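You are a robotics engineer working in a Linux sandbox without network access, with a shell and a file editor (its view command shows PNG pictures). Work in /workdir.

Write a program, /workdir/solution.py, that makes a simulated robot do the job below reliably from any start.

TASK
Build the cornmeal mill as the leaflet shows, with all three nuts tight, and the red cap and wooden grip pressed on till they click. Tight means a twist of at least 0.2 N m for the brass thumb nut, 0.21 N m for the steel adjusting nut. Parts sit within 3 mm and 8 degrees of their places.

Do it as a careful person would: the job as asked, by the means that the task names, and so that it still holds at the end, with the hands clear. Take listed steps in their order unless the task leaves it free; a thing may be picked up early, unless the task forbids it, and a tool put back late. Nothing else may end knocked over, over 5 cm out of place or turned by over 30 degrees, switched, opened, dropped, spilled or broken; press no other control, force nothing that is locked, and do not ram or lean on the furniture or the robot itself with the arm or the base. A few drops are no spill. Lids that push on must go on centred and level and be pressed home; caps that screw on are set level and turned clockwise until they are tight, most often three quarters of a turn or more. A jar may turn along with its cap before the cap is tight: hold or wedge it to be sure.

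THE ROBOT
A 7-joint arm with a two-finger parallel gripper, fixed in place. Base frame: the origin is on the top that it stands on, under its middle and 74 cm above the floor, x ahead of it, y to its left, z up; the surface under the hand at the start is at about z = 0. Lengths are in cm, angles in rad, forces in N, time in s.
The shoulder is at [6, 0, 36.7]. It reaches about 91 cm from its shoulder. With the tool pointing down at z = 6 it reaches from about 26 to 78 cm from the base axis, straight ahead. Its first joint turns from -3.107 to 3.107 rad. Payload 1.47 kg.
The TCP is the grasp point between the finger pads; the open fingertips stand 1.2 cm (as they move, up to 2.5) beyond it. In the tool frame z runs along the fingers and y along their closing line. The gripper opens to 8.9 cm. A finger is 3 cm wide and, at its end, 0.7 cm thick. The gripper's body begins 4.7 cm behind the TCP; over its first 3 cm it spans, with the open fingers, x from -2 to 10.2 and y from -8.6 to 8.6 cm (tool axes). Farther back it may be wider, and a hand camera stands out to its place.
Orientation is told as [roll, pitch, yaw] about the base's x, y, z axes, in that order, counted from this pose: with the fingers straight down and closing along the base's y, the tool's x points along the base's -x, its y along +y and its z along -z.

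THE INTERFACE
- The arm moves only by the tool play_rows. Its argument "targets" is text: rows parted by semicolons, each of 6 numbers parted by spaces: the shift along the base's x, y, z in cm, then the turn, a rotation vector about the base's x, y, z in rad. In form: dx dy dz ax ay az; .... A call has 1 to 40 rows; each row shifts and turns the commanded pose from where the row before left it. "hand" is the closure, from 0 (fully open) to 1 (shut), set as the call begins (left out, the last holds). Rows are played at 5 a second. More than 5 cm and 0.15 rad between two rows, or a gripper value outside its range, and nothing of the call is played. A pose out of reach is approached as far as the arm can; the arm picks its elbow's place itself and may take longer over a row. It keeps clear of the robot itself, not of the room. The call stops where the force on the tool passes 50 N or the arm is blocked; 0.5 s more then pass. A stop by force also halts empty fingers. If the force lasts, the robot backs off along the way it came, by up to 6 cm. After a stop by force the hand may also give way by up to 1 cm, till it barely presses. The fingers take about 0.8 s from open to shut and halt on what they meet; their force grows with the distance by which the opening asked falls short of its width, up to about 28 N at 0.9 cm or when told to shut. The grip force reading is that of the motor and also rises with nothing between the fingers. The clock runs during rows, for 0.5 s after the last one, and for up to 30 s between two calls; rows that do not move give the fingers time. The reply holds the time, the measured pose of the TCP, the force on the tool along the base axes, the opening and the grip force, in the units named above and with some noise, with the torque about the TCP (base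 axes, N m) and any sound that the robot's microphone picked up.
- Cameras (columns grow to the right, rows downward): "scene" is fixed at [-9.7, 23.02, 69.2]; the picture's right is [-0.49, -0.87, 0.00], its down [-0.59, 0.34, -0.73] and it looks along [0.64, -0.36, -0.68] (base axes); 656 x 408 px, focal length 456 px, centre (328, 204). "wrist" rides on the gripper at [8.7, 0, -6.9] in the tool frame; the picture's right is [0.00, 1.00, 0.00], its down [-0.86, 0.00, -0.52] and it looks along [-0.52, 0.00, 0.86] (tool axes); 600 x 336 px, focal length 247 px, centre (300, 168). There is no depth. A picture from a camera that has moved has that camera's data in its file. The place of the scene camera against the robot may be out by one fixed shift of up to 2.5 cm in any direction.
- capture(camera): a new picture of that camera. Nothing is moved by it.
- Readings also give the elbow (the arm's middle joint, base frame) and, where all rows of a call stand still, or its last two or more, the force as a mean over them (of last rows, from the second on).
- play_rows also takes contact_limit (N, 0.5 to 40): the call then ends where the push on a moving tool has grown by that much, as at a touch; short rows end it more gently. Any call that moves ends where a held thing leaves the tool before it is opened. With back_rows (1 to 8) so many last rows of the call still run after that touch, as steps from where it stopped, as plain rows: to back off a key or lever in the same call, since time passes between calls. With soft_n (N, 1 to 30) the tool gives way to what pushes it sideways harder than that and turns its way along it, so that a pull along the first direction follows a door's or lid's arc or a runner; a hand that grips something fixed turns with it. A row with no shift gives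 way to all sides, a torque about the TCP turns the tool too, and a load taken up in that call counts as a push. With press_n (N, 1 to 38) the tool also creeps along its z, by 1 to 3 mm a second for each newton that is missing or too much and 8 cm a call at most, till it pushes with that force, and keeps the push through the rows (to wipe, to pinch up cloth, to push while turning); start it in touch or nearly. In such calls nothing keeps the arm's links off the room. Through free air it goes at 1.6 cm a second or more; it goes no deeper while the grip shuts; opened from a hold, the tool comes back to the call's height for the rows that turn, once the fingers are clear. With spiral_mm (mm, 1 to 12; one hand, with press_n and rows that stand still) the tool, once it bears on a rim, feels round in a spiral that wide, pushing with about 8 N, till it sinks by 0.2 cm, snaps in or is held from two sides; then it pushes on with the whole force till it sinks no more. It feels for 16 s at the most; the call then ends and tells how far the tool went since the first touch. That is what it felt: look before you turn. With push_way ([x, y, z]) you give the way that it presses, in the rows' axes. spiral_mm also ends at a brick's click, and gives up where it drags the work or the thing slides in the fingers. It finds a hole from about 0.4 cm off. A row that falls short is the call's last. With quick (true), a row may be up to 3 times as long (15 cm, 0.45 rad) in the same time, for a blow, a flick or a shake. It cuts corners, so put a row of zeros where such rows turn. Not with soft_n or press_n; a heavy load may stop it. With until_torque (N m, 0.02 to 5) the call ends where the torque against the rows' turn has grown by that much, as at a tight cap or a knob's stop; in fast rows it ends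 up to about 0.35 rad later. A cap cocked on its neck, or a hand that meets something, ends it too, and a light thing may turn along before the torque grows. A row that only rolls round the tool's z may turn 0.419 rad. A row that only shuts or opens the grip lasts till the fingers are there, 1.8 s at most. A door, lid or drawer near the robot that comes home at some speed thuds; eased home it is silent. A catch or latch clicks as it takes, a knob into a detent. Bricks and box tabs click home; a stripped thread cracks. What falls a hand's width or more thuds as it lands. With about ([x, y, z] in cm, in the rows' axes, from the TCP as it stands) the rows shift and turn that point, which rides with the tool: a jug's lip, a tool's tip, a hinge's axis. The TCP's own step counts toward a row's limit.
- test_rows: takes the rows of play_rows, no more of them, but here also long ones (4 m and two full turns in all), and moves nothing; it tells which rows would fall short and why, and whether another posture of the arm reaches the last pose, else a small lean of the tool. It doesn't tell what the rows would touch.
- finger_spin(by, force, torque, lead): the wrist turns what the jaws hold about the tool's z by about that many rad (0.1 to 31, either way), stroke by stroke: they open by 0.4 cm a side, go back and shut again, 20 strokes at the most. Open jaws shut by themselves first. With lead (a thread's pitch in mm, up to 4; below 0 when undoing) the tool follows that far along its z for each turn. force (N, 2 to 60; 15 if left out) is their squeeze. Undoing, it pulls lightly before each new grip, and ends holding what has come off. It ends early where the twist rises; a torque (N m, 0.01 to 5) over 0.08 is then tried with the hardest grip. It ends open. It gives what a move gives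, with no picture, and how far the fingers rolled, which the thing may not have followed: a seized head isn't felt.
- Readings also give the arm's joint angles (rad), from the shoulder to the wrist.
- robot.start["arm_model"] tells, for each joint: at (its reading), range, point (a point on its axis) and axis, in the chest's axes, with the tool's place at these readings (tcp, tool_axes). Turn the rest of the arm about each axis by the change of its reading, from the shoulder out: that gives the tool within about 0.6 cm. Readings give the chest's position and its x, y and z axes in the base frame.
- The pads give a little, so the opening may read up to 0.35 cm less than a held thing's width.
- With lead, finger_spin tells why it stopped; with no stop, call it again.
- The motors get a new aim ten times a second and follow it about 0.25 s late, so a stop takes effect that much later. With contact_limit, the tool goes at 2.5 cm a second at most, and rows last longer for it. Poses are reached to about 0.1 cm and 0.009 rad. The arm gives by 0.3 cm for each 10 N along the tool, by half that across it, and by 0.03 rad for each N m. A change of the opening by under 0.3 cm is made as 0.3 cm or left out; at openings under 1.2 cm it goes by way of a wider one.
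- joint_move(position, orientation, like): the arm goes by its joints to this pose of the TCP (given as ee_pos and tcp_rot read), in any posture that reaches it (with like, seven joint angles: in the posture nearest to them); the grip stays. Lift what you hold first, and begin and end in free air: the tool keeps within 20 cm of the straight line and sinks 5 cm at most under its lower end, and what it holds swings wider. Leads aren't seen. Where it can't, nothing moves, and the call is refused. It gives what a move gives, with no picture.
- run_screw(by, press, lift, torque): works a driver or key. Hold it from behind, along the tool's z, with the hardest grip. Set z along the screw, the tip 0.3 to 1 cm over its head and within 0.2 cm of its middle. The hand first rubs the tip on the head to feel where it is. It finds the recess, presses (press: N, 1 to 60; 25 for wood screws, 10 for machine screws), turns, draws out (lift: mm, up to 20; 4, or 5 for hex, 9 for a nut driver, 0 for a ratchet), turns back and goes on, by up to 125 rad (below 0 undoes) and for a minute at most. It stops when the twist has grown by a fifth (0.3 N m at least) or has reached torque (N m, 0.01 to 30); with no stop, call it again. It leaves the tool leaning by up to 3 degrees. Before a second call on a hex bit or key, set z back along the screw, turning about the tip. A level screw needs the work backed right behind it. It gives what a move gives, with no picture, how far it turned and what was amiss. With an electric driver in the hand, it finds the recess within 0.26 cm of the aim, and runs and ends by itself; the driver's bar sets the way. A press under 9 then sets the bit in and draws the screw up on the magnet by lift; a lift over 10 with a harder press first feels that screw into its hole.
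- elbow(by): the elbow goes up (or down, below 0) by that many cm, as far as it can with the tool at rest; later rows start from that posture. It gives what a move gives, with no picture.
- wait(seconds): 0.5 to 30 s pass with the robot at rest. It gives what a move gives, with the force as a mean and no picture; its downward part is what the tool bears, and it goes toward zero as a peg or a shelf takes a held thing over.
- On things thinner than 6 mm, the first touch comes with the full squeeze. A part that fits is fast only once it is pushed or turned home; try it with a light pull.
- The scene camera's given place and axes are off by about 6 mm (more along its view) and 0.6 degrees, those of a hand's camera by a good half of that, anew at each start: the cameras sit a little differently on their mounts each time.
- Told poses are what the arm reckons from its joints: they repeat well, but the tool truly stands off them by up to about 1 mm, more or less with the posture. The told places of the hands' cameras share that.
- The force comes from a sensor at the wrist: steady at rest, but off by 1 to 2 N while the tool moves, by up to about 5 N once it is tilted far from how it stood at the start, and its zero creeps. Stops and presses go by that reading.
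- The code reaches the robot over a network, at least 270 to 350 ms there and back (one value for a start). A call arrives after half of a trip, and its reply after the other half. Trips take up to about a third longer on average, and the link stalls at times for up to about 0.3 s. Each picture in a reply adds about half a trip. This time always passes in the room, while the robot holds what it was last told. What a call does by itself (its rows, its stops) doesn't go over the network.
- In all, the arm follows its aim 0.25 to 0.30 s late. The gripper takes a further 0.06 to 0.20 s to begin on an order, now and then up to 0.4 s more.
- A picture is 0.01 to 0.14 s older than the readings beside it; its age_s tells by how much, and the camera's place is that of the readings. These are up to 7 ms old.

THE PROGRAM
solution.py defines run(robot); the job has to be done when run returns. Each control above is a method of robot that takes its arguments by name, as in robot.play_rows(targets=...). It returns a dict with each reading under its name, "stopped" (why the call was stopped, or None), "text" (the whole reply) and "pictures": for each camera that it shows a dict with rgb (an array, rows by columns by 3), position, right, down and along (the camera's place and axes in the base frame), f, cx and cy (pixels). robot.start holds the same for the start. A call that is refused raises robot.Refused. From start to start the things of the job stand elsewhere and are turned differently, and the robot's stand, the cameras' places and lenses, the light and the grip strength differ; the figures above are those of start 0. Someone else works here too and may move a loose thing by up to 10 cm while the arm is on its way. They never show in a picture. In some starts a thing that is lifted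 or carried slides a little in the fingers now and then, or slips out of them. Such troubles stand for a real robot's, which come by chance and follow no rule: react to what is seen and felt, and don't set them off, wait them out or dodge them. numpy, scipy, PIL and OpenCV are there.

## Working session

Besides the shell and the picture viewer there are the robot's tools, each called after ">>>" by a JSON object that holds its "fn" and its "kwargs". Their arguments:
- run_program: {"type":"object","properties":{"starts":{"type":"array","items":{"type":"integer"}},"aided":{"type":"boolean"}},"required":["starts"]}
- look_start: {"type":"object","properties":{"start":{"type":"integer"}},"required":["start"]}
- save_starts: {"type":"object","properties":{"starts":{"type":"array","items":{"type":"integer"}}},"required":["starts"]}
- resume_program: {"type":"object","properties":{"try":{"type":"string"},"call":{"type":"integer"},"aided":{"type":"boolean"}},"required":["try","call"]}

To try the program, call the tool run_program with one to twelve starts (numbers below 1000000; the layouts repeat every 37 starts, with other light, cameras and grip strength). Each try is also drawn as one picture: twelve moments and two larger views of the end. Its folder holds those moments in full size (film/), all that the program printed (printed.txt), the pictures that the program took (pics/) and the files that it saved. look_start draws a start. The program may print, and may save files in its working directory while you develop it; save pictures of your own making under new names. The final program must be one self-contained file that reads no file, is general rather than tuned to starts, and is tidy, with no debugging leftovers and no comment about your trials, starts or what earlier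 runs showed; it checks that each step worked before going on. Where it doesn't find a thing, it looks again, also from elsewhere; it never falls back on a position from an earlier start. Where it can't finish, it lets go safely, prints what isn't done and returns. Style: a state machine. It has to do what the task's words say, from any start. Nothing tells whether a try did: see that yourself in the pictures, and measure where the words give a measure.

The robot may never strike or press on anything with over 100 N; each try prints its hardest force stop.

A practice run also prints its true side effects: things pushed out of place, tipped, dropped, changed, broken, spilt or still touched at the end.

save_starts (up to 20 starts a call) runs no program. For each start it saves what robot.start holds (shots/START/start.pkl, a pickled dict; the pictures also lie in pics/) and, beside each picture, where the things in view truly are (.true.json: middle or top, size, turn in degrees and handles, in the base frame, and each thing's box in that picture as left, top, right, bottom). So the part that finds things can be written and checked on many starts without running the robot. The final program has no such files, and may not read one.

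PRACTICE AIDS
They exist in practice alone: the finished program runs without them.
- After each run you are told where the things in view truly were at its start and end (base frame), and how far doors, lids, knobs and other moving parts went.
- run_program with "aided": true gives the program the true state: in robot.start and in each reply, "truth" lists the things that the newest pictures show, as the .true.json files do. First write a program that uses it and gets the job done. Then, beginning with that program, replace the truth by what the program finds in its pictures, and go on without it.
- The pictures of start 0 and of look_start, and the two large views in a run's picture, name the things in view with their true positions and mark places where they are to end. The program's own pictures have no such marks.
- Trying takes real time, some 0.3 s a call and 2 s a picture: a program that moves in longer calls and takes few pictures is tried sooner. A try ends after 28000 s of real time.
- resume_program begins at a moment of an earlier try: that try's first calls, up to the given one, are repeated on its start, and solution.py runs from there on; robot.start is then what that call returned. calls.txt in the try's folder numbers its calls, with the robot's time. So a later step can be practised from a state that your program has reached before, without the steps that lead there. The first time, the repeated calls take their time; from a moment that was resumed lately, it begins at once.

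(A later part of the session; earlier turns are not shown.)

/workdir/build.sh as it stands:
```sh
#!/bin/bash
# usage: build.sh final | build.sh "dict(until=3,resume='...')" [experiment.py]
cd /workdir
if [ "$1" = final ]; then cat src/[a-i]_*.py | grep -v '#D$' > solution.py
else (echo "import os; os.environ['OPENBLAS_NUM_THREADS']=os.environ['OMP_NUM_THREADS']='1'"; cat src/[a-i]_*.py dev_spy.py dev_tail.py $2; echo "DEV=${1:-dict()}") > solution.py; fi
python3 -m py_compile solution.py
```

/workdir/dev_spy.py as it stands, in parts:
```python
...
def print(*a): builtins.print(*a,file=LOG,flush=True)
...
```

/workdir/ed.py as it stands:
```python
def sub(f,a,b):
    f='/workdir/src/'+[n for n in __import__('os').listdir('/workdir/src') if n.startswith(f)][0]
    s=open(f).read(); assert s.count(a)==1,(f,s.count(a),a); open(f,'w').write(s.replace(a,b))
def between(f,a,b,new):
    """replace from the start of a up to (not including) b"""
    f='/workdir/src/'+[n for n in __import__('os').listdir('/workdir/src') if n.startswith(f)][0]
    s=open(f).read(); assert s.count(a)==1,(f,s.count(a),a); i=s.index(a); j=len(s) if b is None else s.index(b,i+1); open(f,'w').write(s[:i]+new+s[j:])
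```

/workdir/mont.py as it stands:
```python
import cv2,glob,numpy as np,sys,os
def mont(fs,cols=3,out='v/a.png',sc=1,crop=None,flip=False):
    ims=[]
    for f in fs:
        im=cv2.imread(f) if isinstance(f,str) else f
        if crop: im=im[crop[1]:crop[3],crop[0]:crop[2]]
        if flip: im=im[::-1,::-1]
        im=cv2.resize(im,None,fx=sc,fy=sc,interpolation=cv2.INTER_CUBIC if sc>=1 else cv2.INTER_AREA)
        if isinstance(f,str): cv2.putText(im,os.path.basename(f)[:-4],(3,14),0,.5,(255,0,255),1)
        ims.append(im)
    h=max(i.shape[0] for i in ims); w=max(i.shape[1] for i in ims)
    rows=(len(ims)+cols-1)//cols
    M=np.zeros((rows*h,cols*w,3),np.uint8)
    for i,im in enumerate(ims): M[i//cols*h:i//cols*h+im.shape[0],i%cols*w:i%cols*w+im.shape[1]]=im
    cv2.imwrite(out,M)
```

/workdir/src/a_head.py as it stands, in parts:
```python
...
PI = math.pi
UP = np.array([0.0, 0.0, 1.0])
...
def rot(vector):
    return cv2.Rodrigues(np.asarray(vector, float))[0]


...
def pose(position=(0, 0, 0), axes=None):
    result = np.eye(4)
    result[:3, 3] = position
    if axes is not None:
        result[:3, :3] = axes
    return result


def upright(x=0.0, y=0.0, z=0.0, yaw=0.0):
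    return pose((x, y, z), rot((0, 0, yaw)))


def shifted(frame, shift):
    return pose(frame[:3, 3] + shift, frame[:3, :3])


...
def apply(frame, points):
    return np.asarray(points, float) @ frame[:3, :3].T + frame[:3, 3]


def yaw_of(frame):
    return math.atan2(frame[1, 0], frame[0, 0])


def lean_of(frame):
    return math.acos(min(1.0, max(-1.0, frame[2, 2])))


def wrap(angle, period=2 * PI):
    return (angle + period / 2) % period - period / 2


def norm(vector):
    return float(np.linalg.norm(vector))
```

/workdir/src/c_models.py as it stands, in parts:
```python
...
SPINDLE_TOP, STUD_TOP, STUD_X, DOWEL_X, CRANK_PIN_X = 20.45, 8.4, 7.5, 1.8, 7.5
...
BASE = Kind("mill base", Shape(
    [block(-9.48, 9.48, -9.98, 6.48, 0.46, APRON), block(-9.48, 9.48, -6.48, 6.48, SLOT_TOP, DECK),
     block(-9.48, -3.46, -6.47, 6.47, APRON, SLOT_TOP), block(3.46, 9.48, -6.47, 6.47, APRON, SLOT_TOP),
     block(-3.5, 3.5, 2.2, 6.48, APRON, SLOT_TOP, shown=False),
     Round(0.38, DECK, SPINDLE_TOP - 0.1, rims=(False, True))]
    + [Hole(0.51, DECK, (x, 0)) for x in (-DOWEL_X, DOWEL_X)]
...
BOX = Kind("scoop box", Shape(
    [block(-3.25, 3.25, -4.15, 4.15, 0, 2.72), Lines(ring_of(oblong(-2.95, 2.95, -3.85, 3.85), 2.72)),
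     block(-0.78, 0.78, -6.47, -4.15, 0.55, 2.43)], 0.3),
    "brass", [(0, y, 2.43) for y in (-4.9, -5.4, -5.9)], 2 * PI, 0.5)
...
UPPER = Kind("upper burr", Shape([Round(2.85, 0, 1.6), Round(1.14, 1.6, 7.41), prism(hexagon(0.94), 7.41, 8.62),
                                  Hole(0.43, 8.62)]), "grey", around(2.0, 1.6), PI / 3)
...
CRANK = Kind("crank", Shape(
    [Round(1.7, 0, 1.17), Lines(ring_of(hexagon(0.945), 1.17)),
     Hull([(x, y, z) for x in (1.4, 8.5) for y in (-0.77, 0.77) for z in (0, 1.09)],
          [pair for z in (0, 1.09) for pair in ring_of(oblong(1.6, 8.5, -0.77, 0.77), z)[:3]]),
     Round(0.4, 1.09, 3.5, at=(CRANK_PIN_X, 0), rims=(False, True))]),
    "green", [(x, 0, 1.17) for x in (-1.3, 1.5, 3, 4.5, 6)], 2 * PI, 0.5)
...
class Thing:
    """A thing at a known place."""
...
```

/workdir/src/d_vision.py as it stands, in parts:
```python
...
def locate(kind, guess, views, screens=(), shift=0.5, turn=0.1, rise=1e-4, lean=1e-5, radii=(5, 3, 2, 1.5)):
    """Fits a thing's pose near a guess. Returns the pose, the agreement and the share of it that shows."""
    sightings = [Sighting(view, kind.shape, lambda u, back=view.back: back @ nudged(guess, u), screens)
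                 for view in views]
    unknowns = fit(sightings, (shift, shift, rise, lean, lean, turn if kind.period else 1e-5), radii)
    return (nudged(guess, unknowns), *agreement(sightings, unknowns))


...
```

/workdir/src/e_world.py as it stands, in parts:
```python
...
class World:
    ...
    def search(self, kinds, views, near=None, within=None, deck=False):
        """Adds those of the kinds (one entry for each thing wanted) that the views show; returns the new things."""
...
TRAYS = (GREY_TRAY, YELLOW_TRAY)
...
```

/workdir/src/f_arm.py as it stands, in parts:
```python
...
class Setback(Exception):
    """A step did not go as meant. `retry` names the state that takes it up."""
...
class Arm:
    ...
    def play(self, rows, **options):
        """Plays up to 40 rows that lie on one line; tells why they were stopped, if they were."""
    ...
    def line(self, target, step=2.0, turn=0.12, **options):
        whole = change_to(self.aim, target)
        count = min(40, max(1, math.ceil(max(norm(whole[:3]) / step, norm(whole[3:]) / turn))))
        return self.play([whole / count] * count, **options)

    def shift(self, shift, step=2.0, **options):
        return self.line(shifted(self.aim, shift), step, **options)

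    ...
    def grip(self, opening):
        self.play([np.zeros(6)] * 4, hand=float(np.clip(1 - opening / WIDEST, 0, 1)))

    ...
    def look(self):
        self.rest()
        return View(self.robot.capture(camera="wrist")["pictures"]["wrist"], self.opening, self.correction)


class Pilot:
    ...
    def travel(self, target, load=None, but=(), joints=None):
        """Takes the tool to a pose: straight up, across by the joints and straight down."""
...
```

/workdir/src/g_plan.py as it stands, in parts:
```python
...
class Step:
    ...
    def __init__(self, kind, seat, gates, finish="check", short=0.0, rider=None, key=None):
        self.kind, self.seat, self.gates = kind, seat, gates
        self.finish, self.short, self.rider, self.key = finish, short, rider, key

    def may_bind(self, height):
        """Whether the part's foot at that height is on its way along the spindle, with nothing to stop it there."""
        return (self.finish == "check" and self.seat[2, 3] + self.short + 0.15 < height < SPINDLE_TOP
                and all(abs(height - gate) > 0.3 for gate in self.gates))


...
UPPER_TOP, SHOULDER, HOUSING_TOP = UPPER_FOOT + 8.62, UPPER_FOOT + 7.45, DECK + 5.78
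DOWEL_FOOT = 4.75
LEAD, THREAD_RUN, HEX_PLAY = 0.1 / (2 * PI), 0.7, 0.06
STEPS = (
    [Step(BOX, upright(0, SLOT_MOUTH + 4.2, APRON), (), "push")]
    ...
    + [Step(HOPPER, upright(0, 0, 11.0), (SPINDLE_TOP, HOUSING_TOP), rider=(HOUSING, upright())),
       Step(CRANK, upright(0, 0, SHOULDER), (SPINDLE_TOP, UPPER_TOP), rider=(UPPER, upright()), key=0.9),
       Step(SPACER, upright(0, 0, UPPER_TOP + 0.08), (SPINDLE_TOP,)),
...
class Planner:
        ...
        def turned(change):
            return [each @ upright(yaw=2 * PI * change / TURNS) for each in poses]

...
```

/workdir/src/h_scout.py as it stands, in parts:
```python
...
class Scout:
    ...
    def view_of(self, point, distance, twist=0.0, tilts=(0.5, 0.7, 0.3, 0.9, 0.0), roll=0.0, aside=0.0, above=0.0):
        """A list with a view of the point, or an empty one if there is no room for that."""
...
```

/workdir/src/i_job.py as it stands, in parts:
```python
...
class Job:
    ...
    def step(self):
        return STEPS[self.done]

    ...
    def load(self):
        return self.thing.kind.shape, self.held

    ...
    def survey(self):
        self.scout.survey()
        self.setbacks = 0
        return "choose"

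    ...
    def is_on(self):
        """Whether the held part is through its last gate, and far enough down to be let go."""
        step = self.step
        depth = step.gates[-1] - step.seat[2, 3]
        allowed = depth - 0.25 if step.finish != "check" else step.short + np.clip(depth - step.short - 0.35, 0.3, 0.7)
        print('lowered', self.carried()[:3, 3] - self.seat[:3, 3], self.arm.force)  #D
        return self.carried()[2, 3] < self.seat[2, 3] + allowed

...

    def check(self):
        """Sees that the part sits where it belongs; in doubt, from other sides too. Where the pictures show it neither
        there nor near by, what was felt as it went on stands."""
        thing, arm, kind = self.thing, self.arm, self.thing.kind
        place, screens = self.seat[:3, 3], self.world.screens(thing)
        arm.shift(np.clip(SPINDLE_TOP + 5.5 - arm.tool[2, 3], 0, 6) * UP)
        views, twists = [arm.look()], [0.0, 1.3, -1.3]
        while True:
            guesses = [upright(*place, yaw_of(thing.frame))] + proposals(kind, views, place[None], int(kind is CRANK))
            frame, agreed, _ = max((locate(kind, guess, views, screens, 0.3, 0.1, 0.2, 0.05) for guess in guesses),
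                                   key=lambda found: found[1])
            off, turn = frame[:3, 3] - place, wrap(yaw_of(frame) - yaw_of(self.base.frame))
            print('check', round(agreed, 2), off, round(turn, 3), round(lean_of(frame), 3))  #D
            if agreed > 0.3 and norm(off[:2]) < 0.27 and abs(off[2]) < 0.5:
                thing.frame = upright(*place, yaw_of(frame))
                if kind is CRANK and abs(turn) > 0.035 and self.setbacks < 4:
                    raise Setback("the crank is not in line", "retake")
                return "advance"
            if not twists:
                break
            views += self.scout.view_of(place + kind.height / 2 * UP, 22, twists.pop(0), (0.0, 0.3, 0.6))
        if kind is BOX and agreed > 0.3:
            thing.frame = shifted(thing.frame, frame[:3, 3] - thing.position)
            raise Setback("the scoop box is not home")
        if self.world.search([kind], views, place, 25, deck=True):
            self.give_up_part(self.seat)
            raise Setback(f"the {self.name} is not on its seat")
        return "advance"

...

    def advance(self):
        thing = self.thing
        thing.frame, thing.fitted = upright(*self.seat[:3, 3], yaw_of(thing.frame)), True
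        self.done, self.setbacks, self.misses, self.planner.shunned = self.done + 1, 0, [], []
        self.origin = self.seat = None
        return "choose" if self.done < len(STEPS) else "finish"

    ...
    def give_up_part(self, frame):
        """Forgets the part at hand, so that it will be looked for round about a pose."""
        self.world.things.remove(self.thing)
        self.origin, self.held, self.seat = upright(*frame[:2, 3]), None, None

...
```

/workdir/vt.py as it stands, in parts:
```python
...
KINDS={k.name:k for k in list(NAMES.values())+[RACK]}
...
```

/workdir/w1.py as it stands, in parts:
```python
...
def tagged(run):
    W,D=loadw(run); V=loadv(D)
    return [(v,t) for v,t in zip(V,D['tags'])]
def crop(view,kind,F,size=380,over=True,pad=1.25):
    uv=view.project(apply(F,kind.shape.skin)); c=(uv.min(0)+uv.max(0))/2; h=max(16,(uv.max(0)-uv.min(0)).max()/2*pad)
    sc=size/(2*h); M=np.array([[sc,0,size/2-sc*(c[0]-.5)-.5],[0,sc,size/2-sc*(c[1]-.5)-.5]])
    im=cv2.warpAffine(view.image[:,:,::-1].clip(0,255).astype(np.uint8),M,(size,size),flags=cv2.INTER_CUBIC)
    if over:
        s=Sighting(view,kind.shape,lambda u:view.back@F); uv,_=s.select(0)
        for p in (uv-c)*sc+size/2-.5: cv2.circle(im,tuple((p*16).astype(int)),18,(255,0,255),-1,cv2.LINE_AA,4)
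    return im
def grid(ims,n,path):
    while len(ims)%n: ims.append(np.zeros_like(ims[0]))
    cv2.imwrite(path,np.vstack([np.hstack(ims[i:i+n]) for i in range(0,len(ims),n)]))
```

```bash
cd /workdir && for r in 038_start6 038_start7; do echo $r; awk '/^== /{st=$2" "$3} /crank\[/{match($0,/crank\[[^]]*\] y[-0-9]* t[0-9]* z[0-9.]*/); print $1, st, substr($0,RSTART,RLENGTH)}' runs/$r/log.txt | tail -24; python3 - <<E
import pickle
S=pickle.load(open('runs/$r/survey.pkl','rb'))
print([(t['name'],t['yaw']) for t in S['now'] if 'base' in t['name']])
E
done
```

```text
038_start6
#668 aim crank crank[58.7, -7.5, 23.7] y-40 t0 z21.9
#669 insert crank crank[58.7, -7.5, 22.5] y-40 t0 z20.7
#670 insert crank crank[58.6, -7.5, 21.8] y-40 t0 z20.0
#671 insert crank crank[58.6, -7.5, 18.8] y-40 t0 z16.9
#672 insert crank crank[58.7, -7.6, 18.1] y-40 t0 z16.3
#673 insert crank crank[58.6, -7.5, 17.7] y-40 t0 z15.9
#674 insert crank crank[58.7, -7.6, 17.4] y-40 t0 z15.6
#675 align crank crank[58.7, -7.5, 17.4] y-39 t0 z15.6
#676 align crank crank[58.6, -7.7, 17.5] y-42 t0 z15.6
#677 release crank crank[58.7, -7.7, 17.2] y-40 t5 z14.9
#706 insert spacer crank[58.6, -7.6, 17.4] y-40 t0 z15.6
#761 screw adjusting crank[58.7, -7.6, 17.2] y-40 t5 z14.9
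#805 screw adjusting crank[58.7, -7.6, 17.2] y-40 t4 z15.1
#810 screw adjusting crank[58.7, -7.7, 17.3] y-41 t3 z15.2
#815 screw adjusting crank[58.6, -7.7, 17.3] y-42 t1 z15.4
#820 screw adjusting crank[58.6, -7.7, 17.4] y-42 t0 z15.6
#826 tighten adjusting crank[58.6, -7.7, 17.4] y-43 t0 z15.6
#830 tighten adjusting crank[58.5, -7.7, 17.4] y-43 t0 z15.6
#831 tighten adjusting crank[58.5, -7.8, 17.4] y-44 t0 z15.6
#833 tighten adjusting crank[58.5, -7.8, 17.4] y-45 t0 z15.6
#875 press wooden crank[58.5, -7.8, 17.4] y-45 t1 z15.5
#876 press wooden crank[58.5, -7.8, 17.3] y-44 t1 z15.4
#877 press wooden crank[58.6, -7.8, 17.3] y-44 t1 z15.4
#879 press wooden crank[58.5, -7.8, 17.4] y-44 t1 z15.5
[('cornmeal mill base', -44.0)]
038_start7
#669 aim crank crank[60.0, -9.2, 23.7] y-40 t0 z21.9
#670 aim crank crank[60.0, -9.2, 23.8] y-40 t0 z21.9
#672 aim crank crank[62.1, -11.7, 23.7] y-37 t0 z21.9
#673 insert crank crank[62.1, -11.7, 22.5] y-37 t0 z20.7
#674 insert crank crank[62.1, -11.6, 21.7] y-37 t0 z19.9
#675 insert crank crank[62.1, -11.6, 18.8] y-37 t0 z17.0
#676 insert crank crank[62.1, -11.6, 18.0] y-36 t2 z16.0
#677 insert crank crank[62.1, -11.6, 17.5] y-36 t2 z15.5
#678 insert crank crank[62.1, -11.6, 17.3] y-36 t2 z15.4
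#679 align crank crank[62.2, -11.5, 17.4] y-34 t2 z15.4
#680 align crank crank[62.0, -11.7, 17.3] y-38 t2 z15.3
#681 release crank crank[62.1, -11.6, 17.2] y-36 t5 z14.9
#711 insert spacer crank[62.0, -11.6, 17.4] y-37 t0 z15.5
#712 release spacer crank[62.1, -11.7, 17.2] y-36 t5 z14.9
#813 screw adjusting crank[62.1, -11.6, 17.2] y-37 t4 z15.1
#818 screw adjusting crank[62.1, -11.7, 17.3] y-37 t3 z15.3
#823 screw adjusting crank[62.0, -11.6, 17.3] y-37 t1 z15.4
#828 screw adjusting crank[62.0, -11.7, 17.4] y-38 t0 z15.6
#838 tighten adjusting crank[62.0, -11.7, 17.4] y-39 t0 z15.6
#841 tighten adjusting crank[61.9, -11.7, 17.4] y-39 t0 z15.6
#842 tighten adjusting crank[61.9, -11.8, 17.4] y-40 t0 z15.6
#883 press wooden crank[62.0, -11.8, 17.4] y-39 t1 z15.5
#884 press wooden crank[62.0, -11.8, 17.3] y-39 t1 z15.5
#885 press wooden crank[62.0, -11.8, 17.4] y-39 t0 z15.5
[('cornmeal mill base', -39.0)]
```

```bash
cd /workdir && cat src/d_vision.py | sed -n 1,317p
```

```text
# ---------------------------------------------------------------- seeing

# colour name: (hue from, hue to in degrees, least saturation, most saturation, most brightness)
COLOURS = {
    "dark": (0, 360, 0.0, 0.42, 0.62), "grey": (0, 360, 0.0, 0.24, 1.0), "pale": (0, 360, 0.0, 0.36, 1.0),
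    "lemon": (40, 80, 0.14, 0.62, 1.0), "wood": (12, 50, 0.2, 0.75, 1.0), "brass": (33, 64, 0.3, 1.0, 1.0),
    "bronze": (8, 50, 0.4, 1.0, 1.0), "green": (85, 185, 0.15, 1.0, 1.0), "red": (335, 375, 0.35, 1.0, 1.0),
}


def sample(image, uv, method=cv2.INTER_LINEAR):
    """The image's values at pixel places of any shape (..., 2)."""
    flat = (uv.reshape(-1, 2) - 0.5).astype(np.float32)
    padded = np.concatenate([flat, np.zeros((-len(flat) % 512, 2), np.float32)]).reshape(-1, 512, 2)
    values = cv2.remap(image, padded, None, method, borderMode=cv2.BORDER_REPLICATE)
    return values.reshape(-1, *image.shape[2:])[:len(flat)].reshape(*uv.shape[:-1], *image.shape[2:])


class View:
    """A wrist picture with the place that it was taken from."""

    def __init__(self, picture, opening, correction):
        axes = Rotation.from_matrix(np.array([picture[key] for key in ("right", "down", "along")], float).T)
        self.told = pose(picture["position"], axes.as_matrix())
        self.tool = self.told @ inv(CAMERA_MOUNT)
        self.focal, self.centre = picture["f"], np.array([picture["cx"], picture["cy"]])
        self.lens = np.array([[self.focal, 0, picture["cx"]], [0, self.focal, picture["cy"]], [0, 0, 1.0]])
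        self.correct(correction)
        self.image = cv2.GaussianBlur(np.asarray(picture["rgb"], np.float32), (0, 0), 0.6)
        self.size = np.array(self.image.shape[1::-1])
        self.opening = round(opening, 1)
        self.exact_opening = opening
        self.screens = [(pads(self.opening), self.tool), (hand(self.opening), self.tool)]
        self.cache = {}

    def correct(self, correction):
        """Takes the camera to stand off its told place by `correction`."""
        self.camera = self.told @ correction
        self.back = inv(self.camera)

    def pixels(self, in_camera):
        return in_camera[..., :2] / np.maximum(in_camera[..., 2:], 0.5) * self.focal + self.centre

    def project(self, points, shift=(0, 0, 0)):
        """The pixels of points (n x 3) that are shifted by `shift`; those behind the camera come out mirrored."""
        matrix = self.lens @ self.back[:3]
        matrix[:, 3] += matrix[:, :3] @ shift
        return cv2.perspectiveTransform(points[None], matrix)[0]

    def shows(self, points, screens=()):
        """Which of the points are in the picture and not hidden."""
        shown = self.inside(self.project(points)) & (apply(self.back, points)[:, 2] > 2)
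        shown[shown] = ~self.screened(points[shown], screens)
        return shown

    def inside(self, uv, margin=3):
        return np.all((uv > margin) & (uv < self.size - margin), axis=-1)

    def scale(self, point):
        """Pixels to the centimetre at a point."""
        return self.focal / max(1.0, apply(self.back, point)[2])

    def screened(self, points, things=()):
        """Which points the hand or one of the things hides."""
        result = np.zeros(len(points), bool)
        if not len(points):
            return result
        for grow, screens in ((0.12, self.screens), (0.0, [(thing.kind.shape, thing.frame) for thing in things])):
            for shape, frame in screens:
                back = inv(frame)
                result |= shape.hides(apply(back, points), apply(back, self.camera[:3, 3]), grow - 0.03)
        return result

    def colour(self, name):
        """Per pixel: 1 for the colour, 0 for another, and 0.5 on the hand or in a glare."""
        if name not in self.cache:
            hue, saturation, value = cv2.split(cv2.cvtColor(self.image / 255, cv2.COLOR_RGB2HSV))
            first, last, least, most, brightest = COLOURS[name]
            least = np.where(value > 0.97, 0.3 * least, least)
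            mask = (((hue - first) % 360 <= last - first) & (saturation >= least) & (saturation <= most)
                    & (value <= brightest)).astype(np.float32)
            mask[self.hand_mask() | (value > 0.97) & (saturation < least)] = 0.5
            mask[[0, -1]] = mask[:, [0, -1]] = 0.5
            self.cache[name] = mask
        return self.cache[name]

    def hand_mask(self):
        if "hand" not in self.cache:
            mask = np.zeros(self.image.shape[:2], np.uint8)
            for shape, frame in self.screens:
                for solid in shape.solids:
                    points = apply(self.back @ frame, solid.skin(1.0))
                    if np.sum(points[:, 2] > 2) > 2:
                        outline = cv2.convexHull(self.pixels(points[points[:, 2] > 2]).astype(np.int32))
                        cv2.fillConvexPoly(mask, outline, 1)
            self.cache["hand"] = cv2.dilate(mask, np.ones((7, 7), np.uint8)) > 0
        return self.cache["hand"]

    def directions(self, blur):
        """Per pixel: the doubled angle of the edge direction as a vector, of length near 1 on a clear edge."""
        if blur not in self.cache:
            du, dv = (cv2.Sobel(self.image, cv2.CV_32F, *order, scale=1 / 8) for order in ((1, 0), (0, 1)))
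            uu, vv, uv = (cv2.GaussianBlur(np.sum(a * b, 2), (0, 0), blur) for a, b in ((du, du), (dv, dv), (du, dv)))
            floor = (1.5 + 0.022 * cv2.GaussianBlur(self.image.mean(2), (0, 0), 2)) ** 2
            field = np.dstack([vv - uu, -2 * uv]) / (uu + vv + floor)[..., None]
            field[self.hand_mask()] = 0
            field[[0, -1]] = field[:, [0, -1]] = 0
            self.cache[blur] = field
        return self.cache[blur]

    def edge_support(self, uv, along, blur):
        """How well the picture's edges agree with edges through `uv` in the directions `along`: -1 to 1."""
        field = sample(self.directions(blur), uv)
        du, dv = along[..., 0], along[..., 1]
        return (field[..., 0] * (du * du - dv * dv) + field[..., 1] * 2 * du * dv) / (du * du + dv * dv + 1e-12)

    def nearest_edges(self, uv, normals, radius):
        """For each place: how far along its normal the best edge lies, and how clear it is (0 to 1)."""
        steps = np.arange(-radius - 1, radius + 1.01, 0.5)
        across = np.c_[-normals[:, 1], normals[:, 0]]
        places = uv[:, None] + steps[None, :, None] * normals[:, None]
        profile = sum(sample(self.image, places + k * across[:, None], cv2.INTER_CUBIC) for k in (-1, 0, 1)) / 3
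        slope = np.linalg.norm(profile[:, 2:] - profile[:, :-2], axis=2)
        steps, inner = steps[2:-2], slope[:, 1:-1]
        merit = np.where((inner >= slope[:, :-2]) & (inner >= slope[:, 2:]),
                         inner * np.exp(-(steps / radius) ** 2), 0)
        rows, best = np.arange(len(uv)), merit.argmax(1)
        before, peak, after = slope[rows, best], slope[rows, best + 1], slope[rows, best + 2]
        offset = steps[best] + np.clip(0.25 * (before - after) / np.minimum(before - 2 * peak + after, -1e-6), -0.3, 0.3)
        clear = np.clip(peak / (6 + 0.1 * profile.mean((1, 2))), 0, 1)
        return offset, np.where(merit.max(1) > 0, clear, 0)


class Sighting:
    """A shape looked for in a view. `place` gives its pose in the camera's frame from the unknowns of a fit."""

    def __init__(self, view, shape, place, screens=(), bare=False):
        self.view, self.shape, self.place, self.screens, self.bare = view, shape, place, screens, bare

    def select(self, unknowns):
        """Chooses the edge points that show, and returns their pixels and directions."""
        view, in_camera = self.view, self.place(unknowns)
        step = max(self.shape.step, 1.5 * apply(in_camera, self.shape.middle)[2] / view.focal)
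        points, tangents = self.shape.edges(inv(in_camera)[:3, 3], step)
        uv = view.pixels(apply(in_camera, points))
        along = view.pixels(apply(in_camera, points + 0.01 * tangents)) - uv
        shown = view.inside(uv) & (apply(in_camera, points)[:, 2] > 2)
        if not self.bare:
            shown[shown] = ~view.screened(apply(view.camera @ in_camera, points[shown]), self.screens)
        self.points, self.share = points[shown], float(shown.mean())
        return uv[shown], along[shown] / (np.linalg.norm(along[shown], axis=1)[:, None] + 1e-12)


def fit(sightings, spread, radii, start=None):
    """Finds the unknowns (about zero, within `spread`) that lay the shapes' edges on the pictures' edges.
    Each round looks for the edges within the next of the `radii` (pixels)."""
    spread = np.asarray(spread, float)
    unknowns = np.zeros(len(spread)) if start is None else np.array(start, float)
    for radius in radii:
        errors, slopes, weights = [], [], []
        for sighting in sightings:
            uv, along = sighting.select(unknowns)
            if len(uv) < 6:
                continue
            normals = np.c_[along[:, 1], -along[:, 0]]
            offset, clear = sighting.view.nearest_edges(uv, normals, radius)
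            moved = [sighting.view.pixels(apply(sighting.place(unknowns + 1e-4 * nudge), sighting.points))
                     for nudge in np.eye(len(spread))]
            slopes.append(np.stack([np.sum((m - uv) * normals, 1) for m in moved], 1) * 1e4)
            errors.append(-offset)
            weights.append(clear ** 2)
        if not errors:
            break
        errors, slopes, weights = np.concatenate(errors), np.vstack(slopes), np.concatenate(weights)
        prior, change = 2.0 / spread ** 2, np.zeros(len(spread))
        for _ in range(8):
            robust = weights / (1 + ((errors + slopes @ change) / max(0.5, radius / 4)) ** 2)
            change = -np.linalg.solve(slopes.T @ (slopes * robust[:, None]) + np.diag(prior),
                                      slopes.T @ (robust * errors) + prior * unknowns)
        unknowns += change
    return unknowns


def agreement(sightings, unknowns):
    """How well the fitted edges are borne out (up to 1), and the largest share of a shape's edges that shows."""
    support = [np.zeros(4)]
    for sighting in sightings:
        uv, along = sighting.select(unknowns)
        if len(uv):
            support.append(sighting.view.edge_support(uv, along, 0.6))
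    return float(np.concatenate(support).mean()), max(sighting.share for sighting in sightings)


def locate(kind, guess, views, screens=(), shift=0.5, turn=0.1, rise=1e-4, lean=1e-5, radii=(5, 3, 2, 1.5)):
    """Fits a thing's pose near a guess. Returns the pose, the agreement and the share of it that shows."""
    sightings = [Sighting(view, kind.shape, lambda u, back=view.back: back @ nudged(guess, u), screens)
                 for view in views]
    unknowns = fit(sightings, (shift, shift, rise, lean, lean, turn if kind.period else 1e-5), radii)
    return (nudged(guess, unknowns), *agreement(sightings, unknowns))


def colour_share(kind, frame, views, screens=()):
    """The share of a thing's visible probes that has its colour."""
    probes, hits = apply(frame, kind.probes + [0, 0, 0.05]), [np.full(1, 0.5)]
    for view in views:
        uv = view.project(probes)[view.shows(probes, screens)]
        if len(uv):
            hits.append(sample(view.colour(kind.colour), uv))
    return float(np.concatenate(hits).mean())


def merits(kind, view, places, yaws):
    """How much the view suggests the kind standing at each of the places (n x 3), for each of the yaws."""
    result = np.zeros((len(yaws), len(places)), np.float32)
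    middles = apply(view.back, places + kind.shape.middle * UP)
    seen = np.flatnonzero(view.inside(view.pixels(middles), -30) & (middles[:, 2] > 5))
    places, blur = places.astype(np.float32), 1.0 if kind.grid < 0.35 else 2.0 if kind.grid < 0.9 else 3.5
    result[:, seen] = -0.25
    for row, yaw in zip(result, yaws):
        axes, index, spots = rot((0, 0, yaw)), seen, places[seen]
        misses, support = np.zeros((2, len(seen)), np.float32)
        for count, probe in enumerate(kind.probes @ axes.T, 1):
            if len(index):
                misses += 1 - sample(view.colour(kind.colour), view.project(spots, probe), cv2.INTER_NEAREST)
            if len(index) and count > 0.5 * len(kind.probes):
                keep = np.flatnonzero(misses <= 0.5 * len(kind.probes))
                index, spots, misses, support = index[keep], spots[keep], misses[keep], support[keep]
        for count, (point, tangent) in enumerate(zip(*(part @ axes.T for part in kind.outline)), 1):
            if len(index):
                uv = view.project(spots, point)
                support += view.edge_support(uv, view.project(spots, point + 0.1 * tangent) - uv, blur)
            if len(index) and count % 8 == 0:
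                keep = np.flatnonzero(support > 0.1 * count)
                index, spots, misses, support = index[keep], spots[keep], misses[keep], support[keep]
        row[index] = support / len(kind.outline[0]) - 0.3 * misses / len(kind.probes)
    return result


def proposals(kind, views, places, count):
    """The poses among the places at which the views together suggest the kind most, best first."""
    reach = np.linalg.norm(kind.outline[0][:, :2], axis=1).max()
    turns = 1 if kind.period < 1.1 else int(kind.period * reach / (1.6 * kind.grid)) + 1
    yaws = np.arange(turns) * kind.period / turns
    most, total, votes = np.zeros((3, turns, len(places)), np.float32)
    for view in views:
        merit = merits(kind, view, places, yaws)
        most, total, votes = np.maximum(most, merit), total + merit, votes + (merit != 0)
    merit = (most + total / (1 + votes)).ravel()
    hopeful, best = np.flatnonzero(merit > 0.15), []
    for k in hopeful[np.argsort(-merit[hopeful])[:60 * count]]:
        yaw, place = yaws[k // len(places)], places[k % len(places)]
        if len(best) < count and all(norm(place - frame[:3, 3]) > 3 * kind.grid + 0.3
                                     or abs(wrap(yaw - yaw_of(frame), kind.period or 1)) > 0.4 for frame in best):
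            best.append(upright(*place, yaw))
    return best


def best_views(kind, frame, views, screens, count):
    """The views that show most of a thing."""
    points = apply(frame, kind.outline[0][:12])
    ranked = sorted(((view.shows(points, screens).sum() * view.scale(frame[:3, 3]), view) for view in views),
                    key=lambda entry: -entry[0])
    return [view for value, view in ranked[:count] if value > 0]


def calibrate(base, views):
    """Fits the base's pose and the camera's true place on the hand to views from all sides."""
    def correction(u):
        return pose(u[6:9], rot(u[9:12]))

    sightings = [Sighting(view, BASE.shape, lambda u, told=view.told: inv(told @ correction(u)) @ nudged(base, u))
                 for view in views]
    spread = (1, 1, 0.03, 3e-4, 3e-4, 0.05, 0.4, 0.4, 0.6, 0.01, 0.01, 0.01)
    unknowns = fit(sightings, spread, (7, 5, 3, 2))
    sightings += [Sighting(view, finger_edges(view.exact_opening), lambda u: inv(CAMERA_MOUNT @ correction(u)),
                           bare=True) for view in views]
    unknowns = fit(sightings, spread, (3, 2, 1.5, 1.5), unknowns)
    return nudged(base, unknowns), correction(unknowns), agreement(sightings[:len(views)], unknowns)[0]


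def measure_hold(thing, grasp, before, after, screens):
    """A thing's pose in the tool's frame, from a view before the fingers closed on it and one after, with the
    agreement of the latter. In closing they draw it into their middle, and turn the box parallel to them."""
    def held(u):
        frame, middle = inv(after.tool) @ nudged(thing.frame, u), grasp.frame[:3, 3]
        place = apply(frame, middle) * (1, 0, 1)
        return pose(place) @ inv(grasp.frame) if thing.kind is BOX else shifted(frame, place - apply(frame, middle))

    sightings = [Sighting(before, thing.kind.shape, lambda u: before.back @ nudged(thing.frame, u), screens),
                 Sighting(after, thing.kind.shape, lambda u: after.back @ after.tool @ held(u), screens)]
    shift = 0.03 if thing.kind is DOWEL else 0.15
    unknowns = fit(sightings, (shift, shift, 0.01, 1e-5, 1e-5, 0.05 if thing.kind.period else 1e-5), (3, 2, 1.5))
    return held(unknowns), agreement(sightings[1:], unknowns)[0]


def track_hold(kind, held, view):
    """The held thing's pose in the tool's frame. It is changed where the view clearly shows that the thing has
    slid or turned between the pads."""
    pivot, mount = pose((0, 0, fingertip(view.opening) - 0.7)), view.back @ view.tool
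    down = -view.tool[2, :3] * (1, 0, 1)

    def slipped(slide, aside, turn):
        return nudged(pivot, np.r_[slide * down + aside * np.cross(down, (0, 1, 0)), 0, turn, 0]) @ inv(pivot) @ held

    def tried(start, spread, radii):
        sightings = [Sighting(view, kind.shape, lambda u: mount @ slipped(*(u + start)))]
        unknowns = fit(sightings, spread, radii)
        return agreement(sightings, unknowns)[0] - 0.06 * bool(start[2]), slipped(*(unknowns + start))

    steady = tried((0, 0, 0), (0.03, 0.03, 0.003), (1.5, 1.5))[0]
    starts = [(slide, 0, 0) for slide in (0, 0.3, 0.6, 0.9, 1.2)]
    starts += [(0, 0, turn) for turn in (-0.3, -0.15, 0.15, 0.3) if kind is not DOWEL]
    agreed, best = max((tried(start, (0.2, 0.05, 0.02), (4, 3, 2, 1.5)) for start in starts), key=lambda r: r[0])
    print('track', round(steady, 2), round(agreed, 2), change_to(held, best)[[0, 2, 4]])  #D
    return best if agreed > steady + 0.12 else held
```

```bash
cd /workdir && cat vt.py; cat w1.py
```

```text
import pickle,glob,time,sys
exec(''.join(open(f).read() for f in sorted(glob.glob('src/[a-g]_*.py'))))
from mont import mont
np.set_printoptions(suppress=True,precision=3,linewidth=150)
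def load(s):
    sh,T=pickle.load(open(f'runs/009_start{s}/shots.pkl','rb'))
    return [(t,View(p,o,np.eye(4))) for t,p,o in sh],T
def tframe(t):
    a=np.radians(t['yaw']); F=upright(t['centre'][0],t['centre'][1],t['foot_top_z'][0],a)
    off={'cornmeal mill base':(0,1.75),'meal scoop box':(0,1.15),'green crank':(-3.4,0)}.get(t['name'],(0,0))
    return F@upright(*off)
def draw(view,items,sc=1,box=None):
    im=view.image[:,:,::-1].clip(0,255).astype(np.uint8)
    x0,y0,x1,y1=box or (0,0,600,336)
    im=cv2.resize(im[y0:y1,x0:x1],None,fx=sc,fy=sc,interpolation=cv2.INTER_CUBIC)
    for shape,F in items:
        s=Sighting(view,shape,lambda u:inv(view.camera)@F,bare=not shape.solids); uv,_=s.select(0)
        for p in (uv-[x0,y0])*sc-.5: cv2.circle(im,tuple((p*16).astype(int)),13,(255,0,255),-1,cv2.LINE_AA,4)
    return im
def gridpts(g,z=0):
    x,y=np.meshgrid(np.arange(0,95,g),np.arange(-60,62,g)); P=np.c_[x.ravel(),y.ravel(),np.full(x.size,z)]
    return P[np.hypot(P[:,0]-6,P[:,1])<92]
NAMES={'cornmeal mill base':BASE,'meal scoop box':BOX,'steel dowel':DOWEL,'lower grinding burr':LOWER,'bronze bearing':BEARING,'upper grinding burr':UPPER,'green burr housing':HOUSING,'cream hopper':HOPPER,'green crank':CRANK,'black spacer':SPACER,'brass thumb nut':THUMB_NUT,'steel adjusting nut':STEEL_NUT,'red spindle cap':CAP,'wooden crank grip':GRIP,'mill leaflet':LEAFLET,'speckled enamel tray':GREY_TRAY,'pale yellow enamel tray':YELLOW_TRAY}
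def err(kind,F,T):
    c=[tframe(t) for t in T if NAMES.get(t['name']) is kind]
    if kind is LEAFLET: c=[f@upright(0,-9.65) for f in c]
    if kind is RACK:
        d=[tframe(t)[:3,3] for t in T if 'dowel' in t['name']]; c=[upright(*(d[0]+d[1])/2,math.atan2(*(d[1]-d[0])[1::-1]))]
    if not c: return 99,0
    G=min(c,key=lambda G:norm(G[:2,3]-F[:2,3]))
    return round(norm(G[:2,3]-F[:2,3]),2), round(math.degrees(wrap(yaw_of(F)-yaw_of(G),kind.period))) if kind.period else 0
KINDS={k.name:k for k in list(NAMES.values())+[RACK]}
def loadw(d):
    D=pickle.load(open(f'runs/{d}/survey.pkl','rb')); W=World(); W.things=[Thing(KINDS[n],F) for n,F in D['world']]
    return W,D
def loadv(D): return [View(p,o,D['cor']) for p,o in D['pics']]
def loads(path):
    S=pickle.load(open('runs/'+path+'.pkl','rb')); W=World()
    for n,F,f in S['things']: W.things.append(Thing(KINDS[n],F)); W.things[-1].fitted=f
    K=Kinematics.__new__(Kinematics); K.__dict__=S['kin']
    return S,W,K,Planner(Pilot(None,K,W))
exec(open('vt.py').read())
import sys
def tagged(run):
    W,D=loadw(run); V=loadv(D)
    return [(v,t) for v,t in zip(V,D['tags'])]
def crop(view,kind,F,size=380,over=True,pad=1.25):
    uv=view.project(apply(F,kind.shape.skin)); c=(uv.min(0)+uv.max(0))/2; h=max(16,(uv.max(0)-uv.min(0)).max()/2*pad)
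    sc=size/(2*h); M=np.array([[sc,0,size/2-sc*(c[0]-.5)-.5],[0,sc,size/2-sc*(c[1]-.5)-.5]])
    im=cv2.warpAffine(view.image[:,:,::-1].clip(0,255).astype(np.uint8),M,(size,size),flags=cv2.INTER_CUBIC)
    if over:
        s=Sighting(view,kind.shape,lambda u:view.back@F); uv,_=s.select(0)
        for p in (uv-c)*sc+size/2-.5: cv2.circle(im,tuple((p*16).astype(int)),18,(255,0,255),-1,cv2.LINE_AA,4)
    return im
def grid(ims,n,path):
    while len(ims)%n: ims.append(np.zeros_like(ims[0]))
    cv2.imwrite(path,np.vstack([np.hstack(ims[i:i+n]) for i in range(0,len(ims),n)]))
```

```bash
cd /workdir && export OMP_NUM_THREADS=1 OPENBLAS_NUM_THREADS=1 && cat > y1.py <<'E'
exec(open('w1.py').read())
ims=[]
for run in ('041_start5','038_start6','038_start7','038_start5'):
    for v,t in tagged(run):
        if t['done']==10 and t['state']=='check' or t['done'] in (11,12) and t['state']=='aim':
            tr=[x for x in t['truth'] if x['name']=='green crank']
            if not tr: continue
            tr=tr[0]; th=[Thing(KINDS[n],F) for n,F,f in t['things'] if n!='crank']
            base=[x for x in th if x.kind is BASE][0]
            scr=[x for x in th if x.kind not in TRAYS]
            place=apply(base.frame,(0,0,SHOULDER))
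            out=[]
            for droop,lean in ((0,.05),(0.09,.05),(0.09,.01)):
              for dy in (-.08,0,.08):
                g=upright(*place,np.radians(tr['yaw'])+dy)@pose((0,0,0.03),rot((0,droop,0)))
                F,a,sh=locate(CRANK,g,[v],scr,0.1,0.1,0.1,lean)
                out.append(f"{a:.2f}/{np.degrees(wrap(yaw_of(F)-np.radians(tr['yaw']))):.1f}")
            print(run,t['n'],t['state'],t['done'],tr['yaw'],tr['tilt'],round(sh,2),' '.join(out))
            ims.append(crop(v,CRANK,F,300))
grid(ims,5,'v.png')
E
python3 y1.py
```

```text
041_start5 692 check 10 16.0 7 0.84 0.64/-1.6 0.73/0.6 0.66/1.2 0.62/-1.4 0.71/0.6 0.68/0.9 0.65/-1.3 0.69/0.8 0.69/0.9
041_start5 703 check 10 -3.0 6 0.98 0.71/-0.3 0.73/-0.1 0.62/1.8 0.72/-0.3 0.73/-0.2 0.63/1.6 0.73/-0.2 0.73/-0.1 0.69/1.3
041_start5 706 check 10 -3.0 6 0.96 0.46/-2.2 0.75/0.8 0.75/1.1 0.72/-1.1 0.76/0.0 0.60/4.0 0.48/-3.1 0.74/1.2 0.58/4.1
038_start6 681 check 10 -40.0 5 0.97 0.63/-1.4 0.65/0.4 0.67/0.9 0.54/-2.0 0.75/0.3 0.67/1.0 0.61/-2.3 0.72/0.8 0.69/1.3
038_start6 701 aim 11 -40.0 5 0.54 0.66/-2.4 0.74/2.0 0.75/2.6 0.76/-1.2 0.74/1.1 0.74/2.0 0.75/-1.4 0.74/0.7 0.57/3.9
038_start6 756 aim 12 -40.0 5 0.81 0.48/-1.8 0.45/1.1 0.44/1.3 0.47/-1.8 0.44/1.0 0.44/1.1 0.46/-1.8 0.44/1.1 0.44/1.0
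038_start7 685 check 10 -36.0 5 0.96 0.48/-3.2 0.73/0.1 0.73/1.6 0.36/-3.3 0.73/0.2 0.74/1.1 0.27/-4.1 0.74/0.3 0.73/1.3
038_start7 705 aim 11 -36.0 5 0.58 0.67/-2.1 0.72/0.1 0.74/2.3 0.70/-1.9 0.75/0.7 0.74/1.9 0.70/-2.0 0.72/-1.0 0.74/1.4
038_start7 764 aim 12 -36.0 5 0.81 0.41/-1.4 0.47/1.0 0.34/4.0 0.44/-1.3 0.46/1.1 0.46/1.1 0.41/-1.3 0.45/1.1 0.45/1.1
038_start5 691 check 10 17.0 7 0.83 0.66/-1.5 0.70/0.2 0.69/0.2 0.63/-1.9 0.70/0.1 0.68/0.9 0.63/-1.6 0.69/0.1 0.69/0.2
038_start5 694 check 10 17.0 7 0.97 0.69/-1.2 0.70/-0.8 0.60/2.5 0.72/-0.9 0.72/-1.0 0.59/2.2 0.71/-1.2 0.71/-1.1 0.53/2.1
038_start5 697 check 10 17.0 7 0.97 0.48/-1.8 0.64/1.5 0.64/1.6 0.66/0.4 0.66/0.5 0.36/5.5 0.66/-0.1 0.66/-0.0 0.36/5.2
038_start5 700 check 10 17.0 7 0.97 0.72/-1.1 0.72/-0.8 0.49/3.1 0.39/-3.5 0.72/-0.1 0.71/0.9 0.33/-4.5 0.71/-0.8 0.68/0.4
```

View /workdir/v.png

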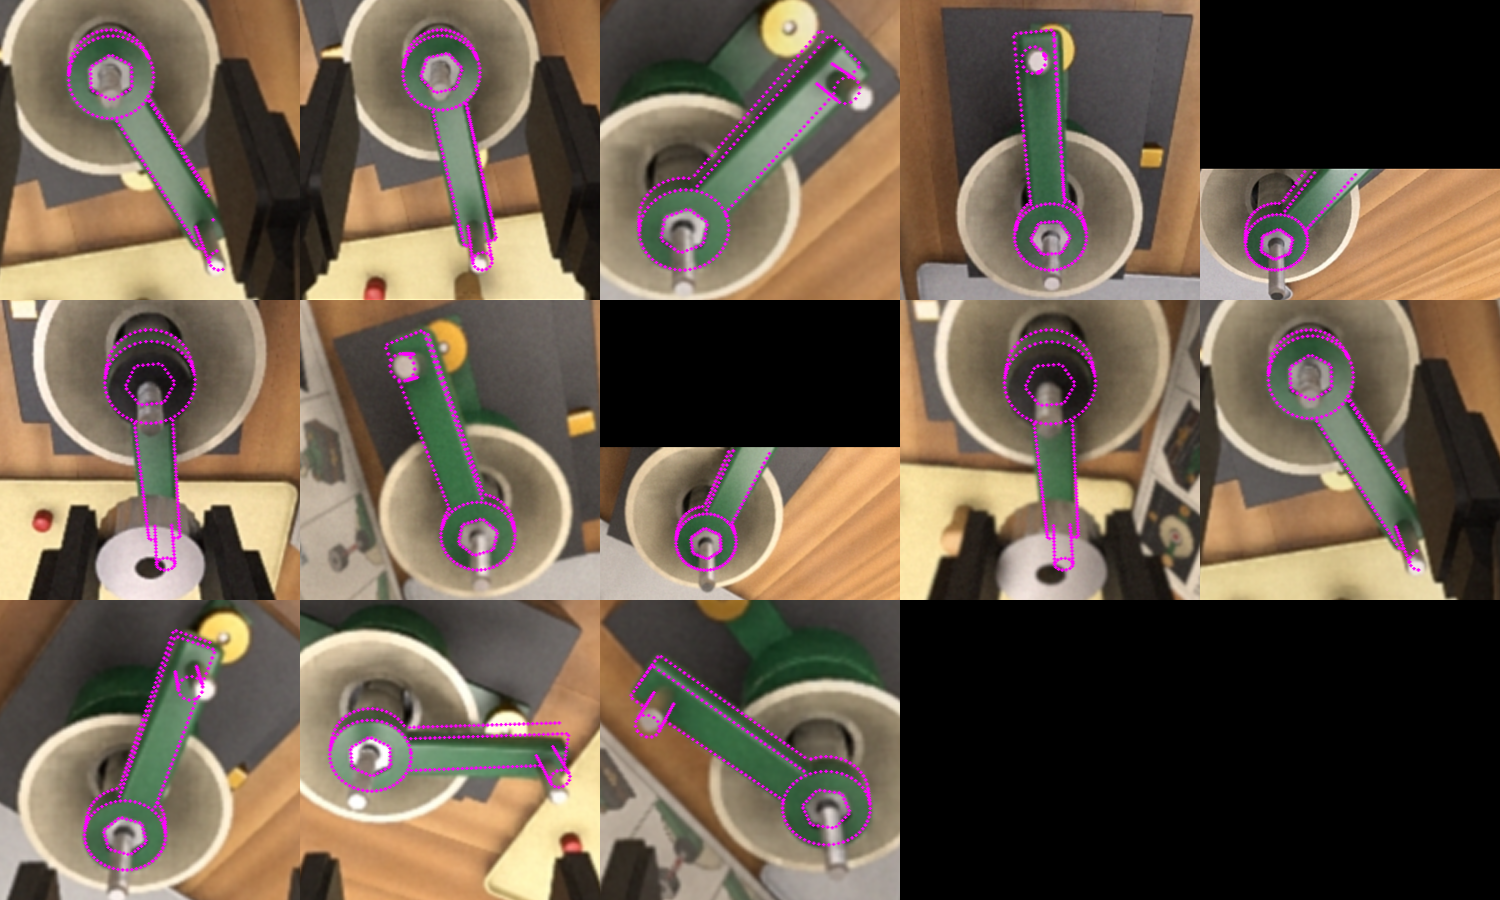

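```bash
cd /workdir && cat > e1.py <<'E'
exec(open('ed.py').read())
sub('g','''        self.finish, self.short, self.rider, self.key = finish, short, rider, key
''','''        self.finish, self.short, self.rider, self.key = finish, short, rider, key
        self.drops = finish in ("check", "line_up")
''')
sub('g','return (self.finish == "check" and self.seat','return (self.drops and self.seat')
sub('g','(SPINDLE_TOP, UPPER_TOP), rider=(UPPER, upright()), key=0.9)','(SPINDLE_TOP, UPPER_TOP), "line_up", rider=(UPPER, upright()), key=0.9)')
sub('g','LEAD, THREAD_RUN, HEX_PLAY = 0.1 / (2 * PI), 0.7, 0.06\n','LEAD, THREAD_RUN = 0.1 / (2 * PI), 0.7\nHEX_PLAY, DROOP = 0.06, pose(0.03 * UP, rot((0, 0.09, 0)))\n')
sub('i','''depth - 0.25 if step.finish != "check" else step.short + np.clip(depth - step.short - 0.35, 0.3, 0.7)''','''step.short + np.clip(depth - step.short - 0.35, 0.3, 0.7) if step.drops else depth - 0.25''')
between('i','    def check(self):','    def advance(self):','''    def view_seat(self):
        """A view of the part that has just been let go."""
        self.arm.shift(np.clip(SPINDLE_TOP + 5.5 - self.arm.tool[2, 3], 0, 6) * UP)
        return self.arm.look()

    def check(self):
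        """Sees that the part sits where it belongs; in doubt, from other sides too. Where the pictures show it neither
        there nor near by, what was felt as it went on stands."""
        thing, kind, place = self.thing, self.thing.kind, self.seat[:3, 3]
        views, twists, guess = [self.view_seat()], [0.0, 1.3, -1.3], upright(*place, yaw_of(thing.frame))
        while True:
            frame, agreed, _ = locate(kind, guess, views, self.world.screens(thing), 0.3, 0.1, 0.2, 0.05)
            off = frame[:3, 3] - place
            print('check', round(agreed, 2), off, round(wrap(yaw_of(frame) - yaw_of(guess)), 3), round(lean_of(frame), 3))  #D
            if agreed > 0.3 and norm(off[:2]) < 0.27 and abs(off[2]) < 0.5:
                thing.frame = upright(*place, yaw_of(frame))
                return "advance"
            if not twists:
                break
            views += self.scout.view_of(place + kind.height / 2 * UP, 22, twists.pop(0), (0.0, 0.3, 0.6))
        if kind is BOX and agreed > 0.3:
            thing.frame = shifted(thing.frame, frame[:3, 3] - thing.position)
            raise Setback("the scoop box is not home")
        if self.world.search([kind], views, place, 25, deck=True):
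            self.give_up_part(self.seat)
            raise Setback(f"the {self.name} is not on its seat")
        return "advance"

    def line_up(self):
        """Sees that the crank, drooping in the middle of its play, stands short of its place by that play. If it does
        not, it is taken by the hub and turned."""
        arm, crank, grasp, place = self.arm, self.thing, self.plan.grasp, self.seat[:3, 3]
        views, screens, wanted = [self.view_seat()], self.world.screens(crank), yaw_of(self.base.frame) + HEX_PLAY
        guesses = [upright(*place, wanted + turn) @ DROOP for turn in np.linspace(-0.6, 0.6, 31)]
        frame, agreed, _ = max((locate(CRANK, guess, views, screens, 0.1, 0.1, 0.1, 0.05) for guess in guesses),
                               key=lambda found: found[1])
        print('line_up', round(agreed, 2), round(wrap(yaw_of(frame) - wanted), 3))  #D
        if agreed < 0.4:
            return "check"
        crank.frame = upright(*place, yaw_of(frame))
        if abs(wrap(yaw_of(frame) - wanted)) < 0.03 or self.setbacks > 3:
            return "advance"
        tool = crank.frame @ grasp.frame
        self.pilot.travel(shifted(tool, 4 * UP))
        if not arm.line(tool, 0.3, contact_limit=5):
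            arm.grip(0)
            arm.line(upright(*place, wanted) @ grasp.frame, turn=0.02)
            arm.grip(grasp.loose)
        raise Setback("the crank is not in line")

''')
E
python3 e1.py && ./build.sh "dict(resume='/workdir/runs/038_start5/st_677.pkl',until=15)" && awk 'length>120 && !/#D$/{print FILENAME": "FNR}' src/*
```

```text
src/d_vision.py: 129
```

>>> {"fn": "resume_program", "kwargs": {"try": "038_start5", "call": 677, "aided": true}}

```text
start 5: the program ran to its end; ended at 2069 s after 428 calls; force stops 0; side effects: none; picture: runs/042_start5/film.png
truly, at the start (base frame, cm): cornmeal mill base middle [48.4, 34.5, 10.3], turned 0.0 degrees; meal scoop box middle [30.8, 26.6, 1.8], turned 0.0 degrees; steel dowel middle [21.0, 45.5, 2.2], turned 0.0 degrees; lower grinding burr middle [16.5, 37.5, 1.3], turned 0.0 degrees; bronze bearing middle [24.0, 37.5, 0.9], turned 0.0 degrees; upper grinding burr middle [31.2, 43.0, 4.7], turned 0.0 degrees; green burr housing middle [76.4, 42.7, 3.3], turned -6.0 degrees; cream hopper middle [83.1, 31.5, 2.5], turned -6.0 degrees; green crank middle [79.1, 21.5, 2.2], turned -180.0 degrees; black spacer middle [21.0, 23.6, 0.9], turned -12.0 degrees; brass thumb nut middle [16.0, 30.0, 1.3], turned 0.0 degrees; brass thumb nut middle [23.0, 30.0, 1.3], turned 0.0 degrees; steel adjusting nut middle [25.9, 13.5, 0.7], turned 33.0 degrees; red spindle cap middle [68.3, 25.9, 1.3], turned -6.0 degrees; wooden crank grip middle [70.0, 33.3, 2.8], turned -6.0 degrees
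truly, at the end (base frame, cm): cornmeal mill base middle [48.4, 34.6, 10.3], turned 0.0 degrees; meal scoop box middle [48.5, 32.8, 2.6], turned 0.0 degrees; upper grinding burr middle [48.5, 36.4, 12.4], turned -126.0 degrees; green burr housing middle [48.4, 36.4, 9.1], turned 0.0 degrees; cream hopper middle [48.5, 36.3, 13.1], turned 40.0 degrees; green crank middle [52.0, 35.9, 17.4], turned -8.0 degrees; black spacer middle [48.4, 36.3, 17.2], turned -47.0 degrees; brass thumb nut middle [55.9, 36.3, 7.8], turned 30.0 degrees; brass thumb nut middle [40.9, 36.3, 7.8], turned -171.0 degrees; steel adjusting nut middle [48.4, 36.3, 18.4], turned -177.0 degrees; red spindle cap middle [68.3, 25.9, 1.3], turned -6.0 degrees; wooden crank grip middle [55.9, 40.1, 7.7], turned -14.0 degrees; mill leaflet middle [50.0, 59.7, 13.3], turned 0.0 degrees; pale yellow enamel tray middle [76.9, 32.6, 0.6], turned -6.0 degrees; speckled enamel tray middle [24.0, 34.0, 0.8], turned 0.0 degrees
```

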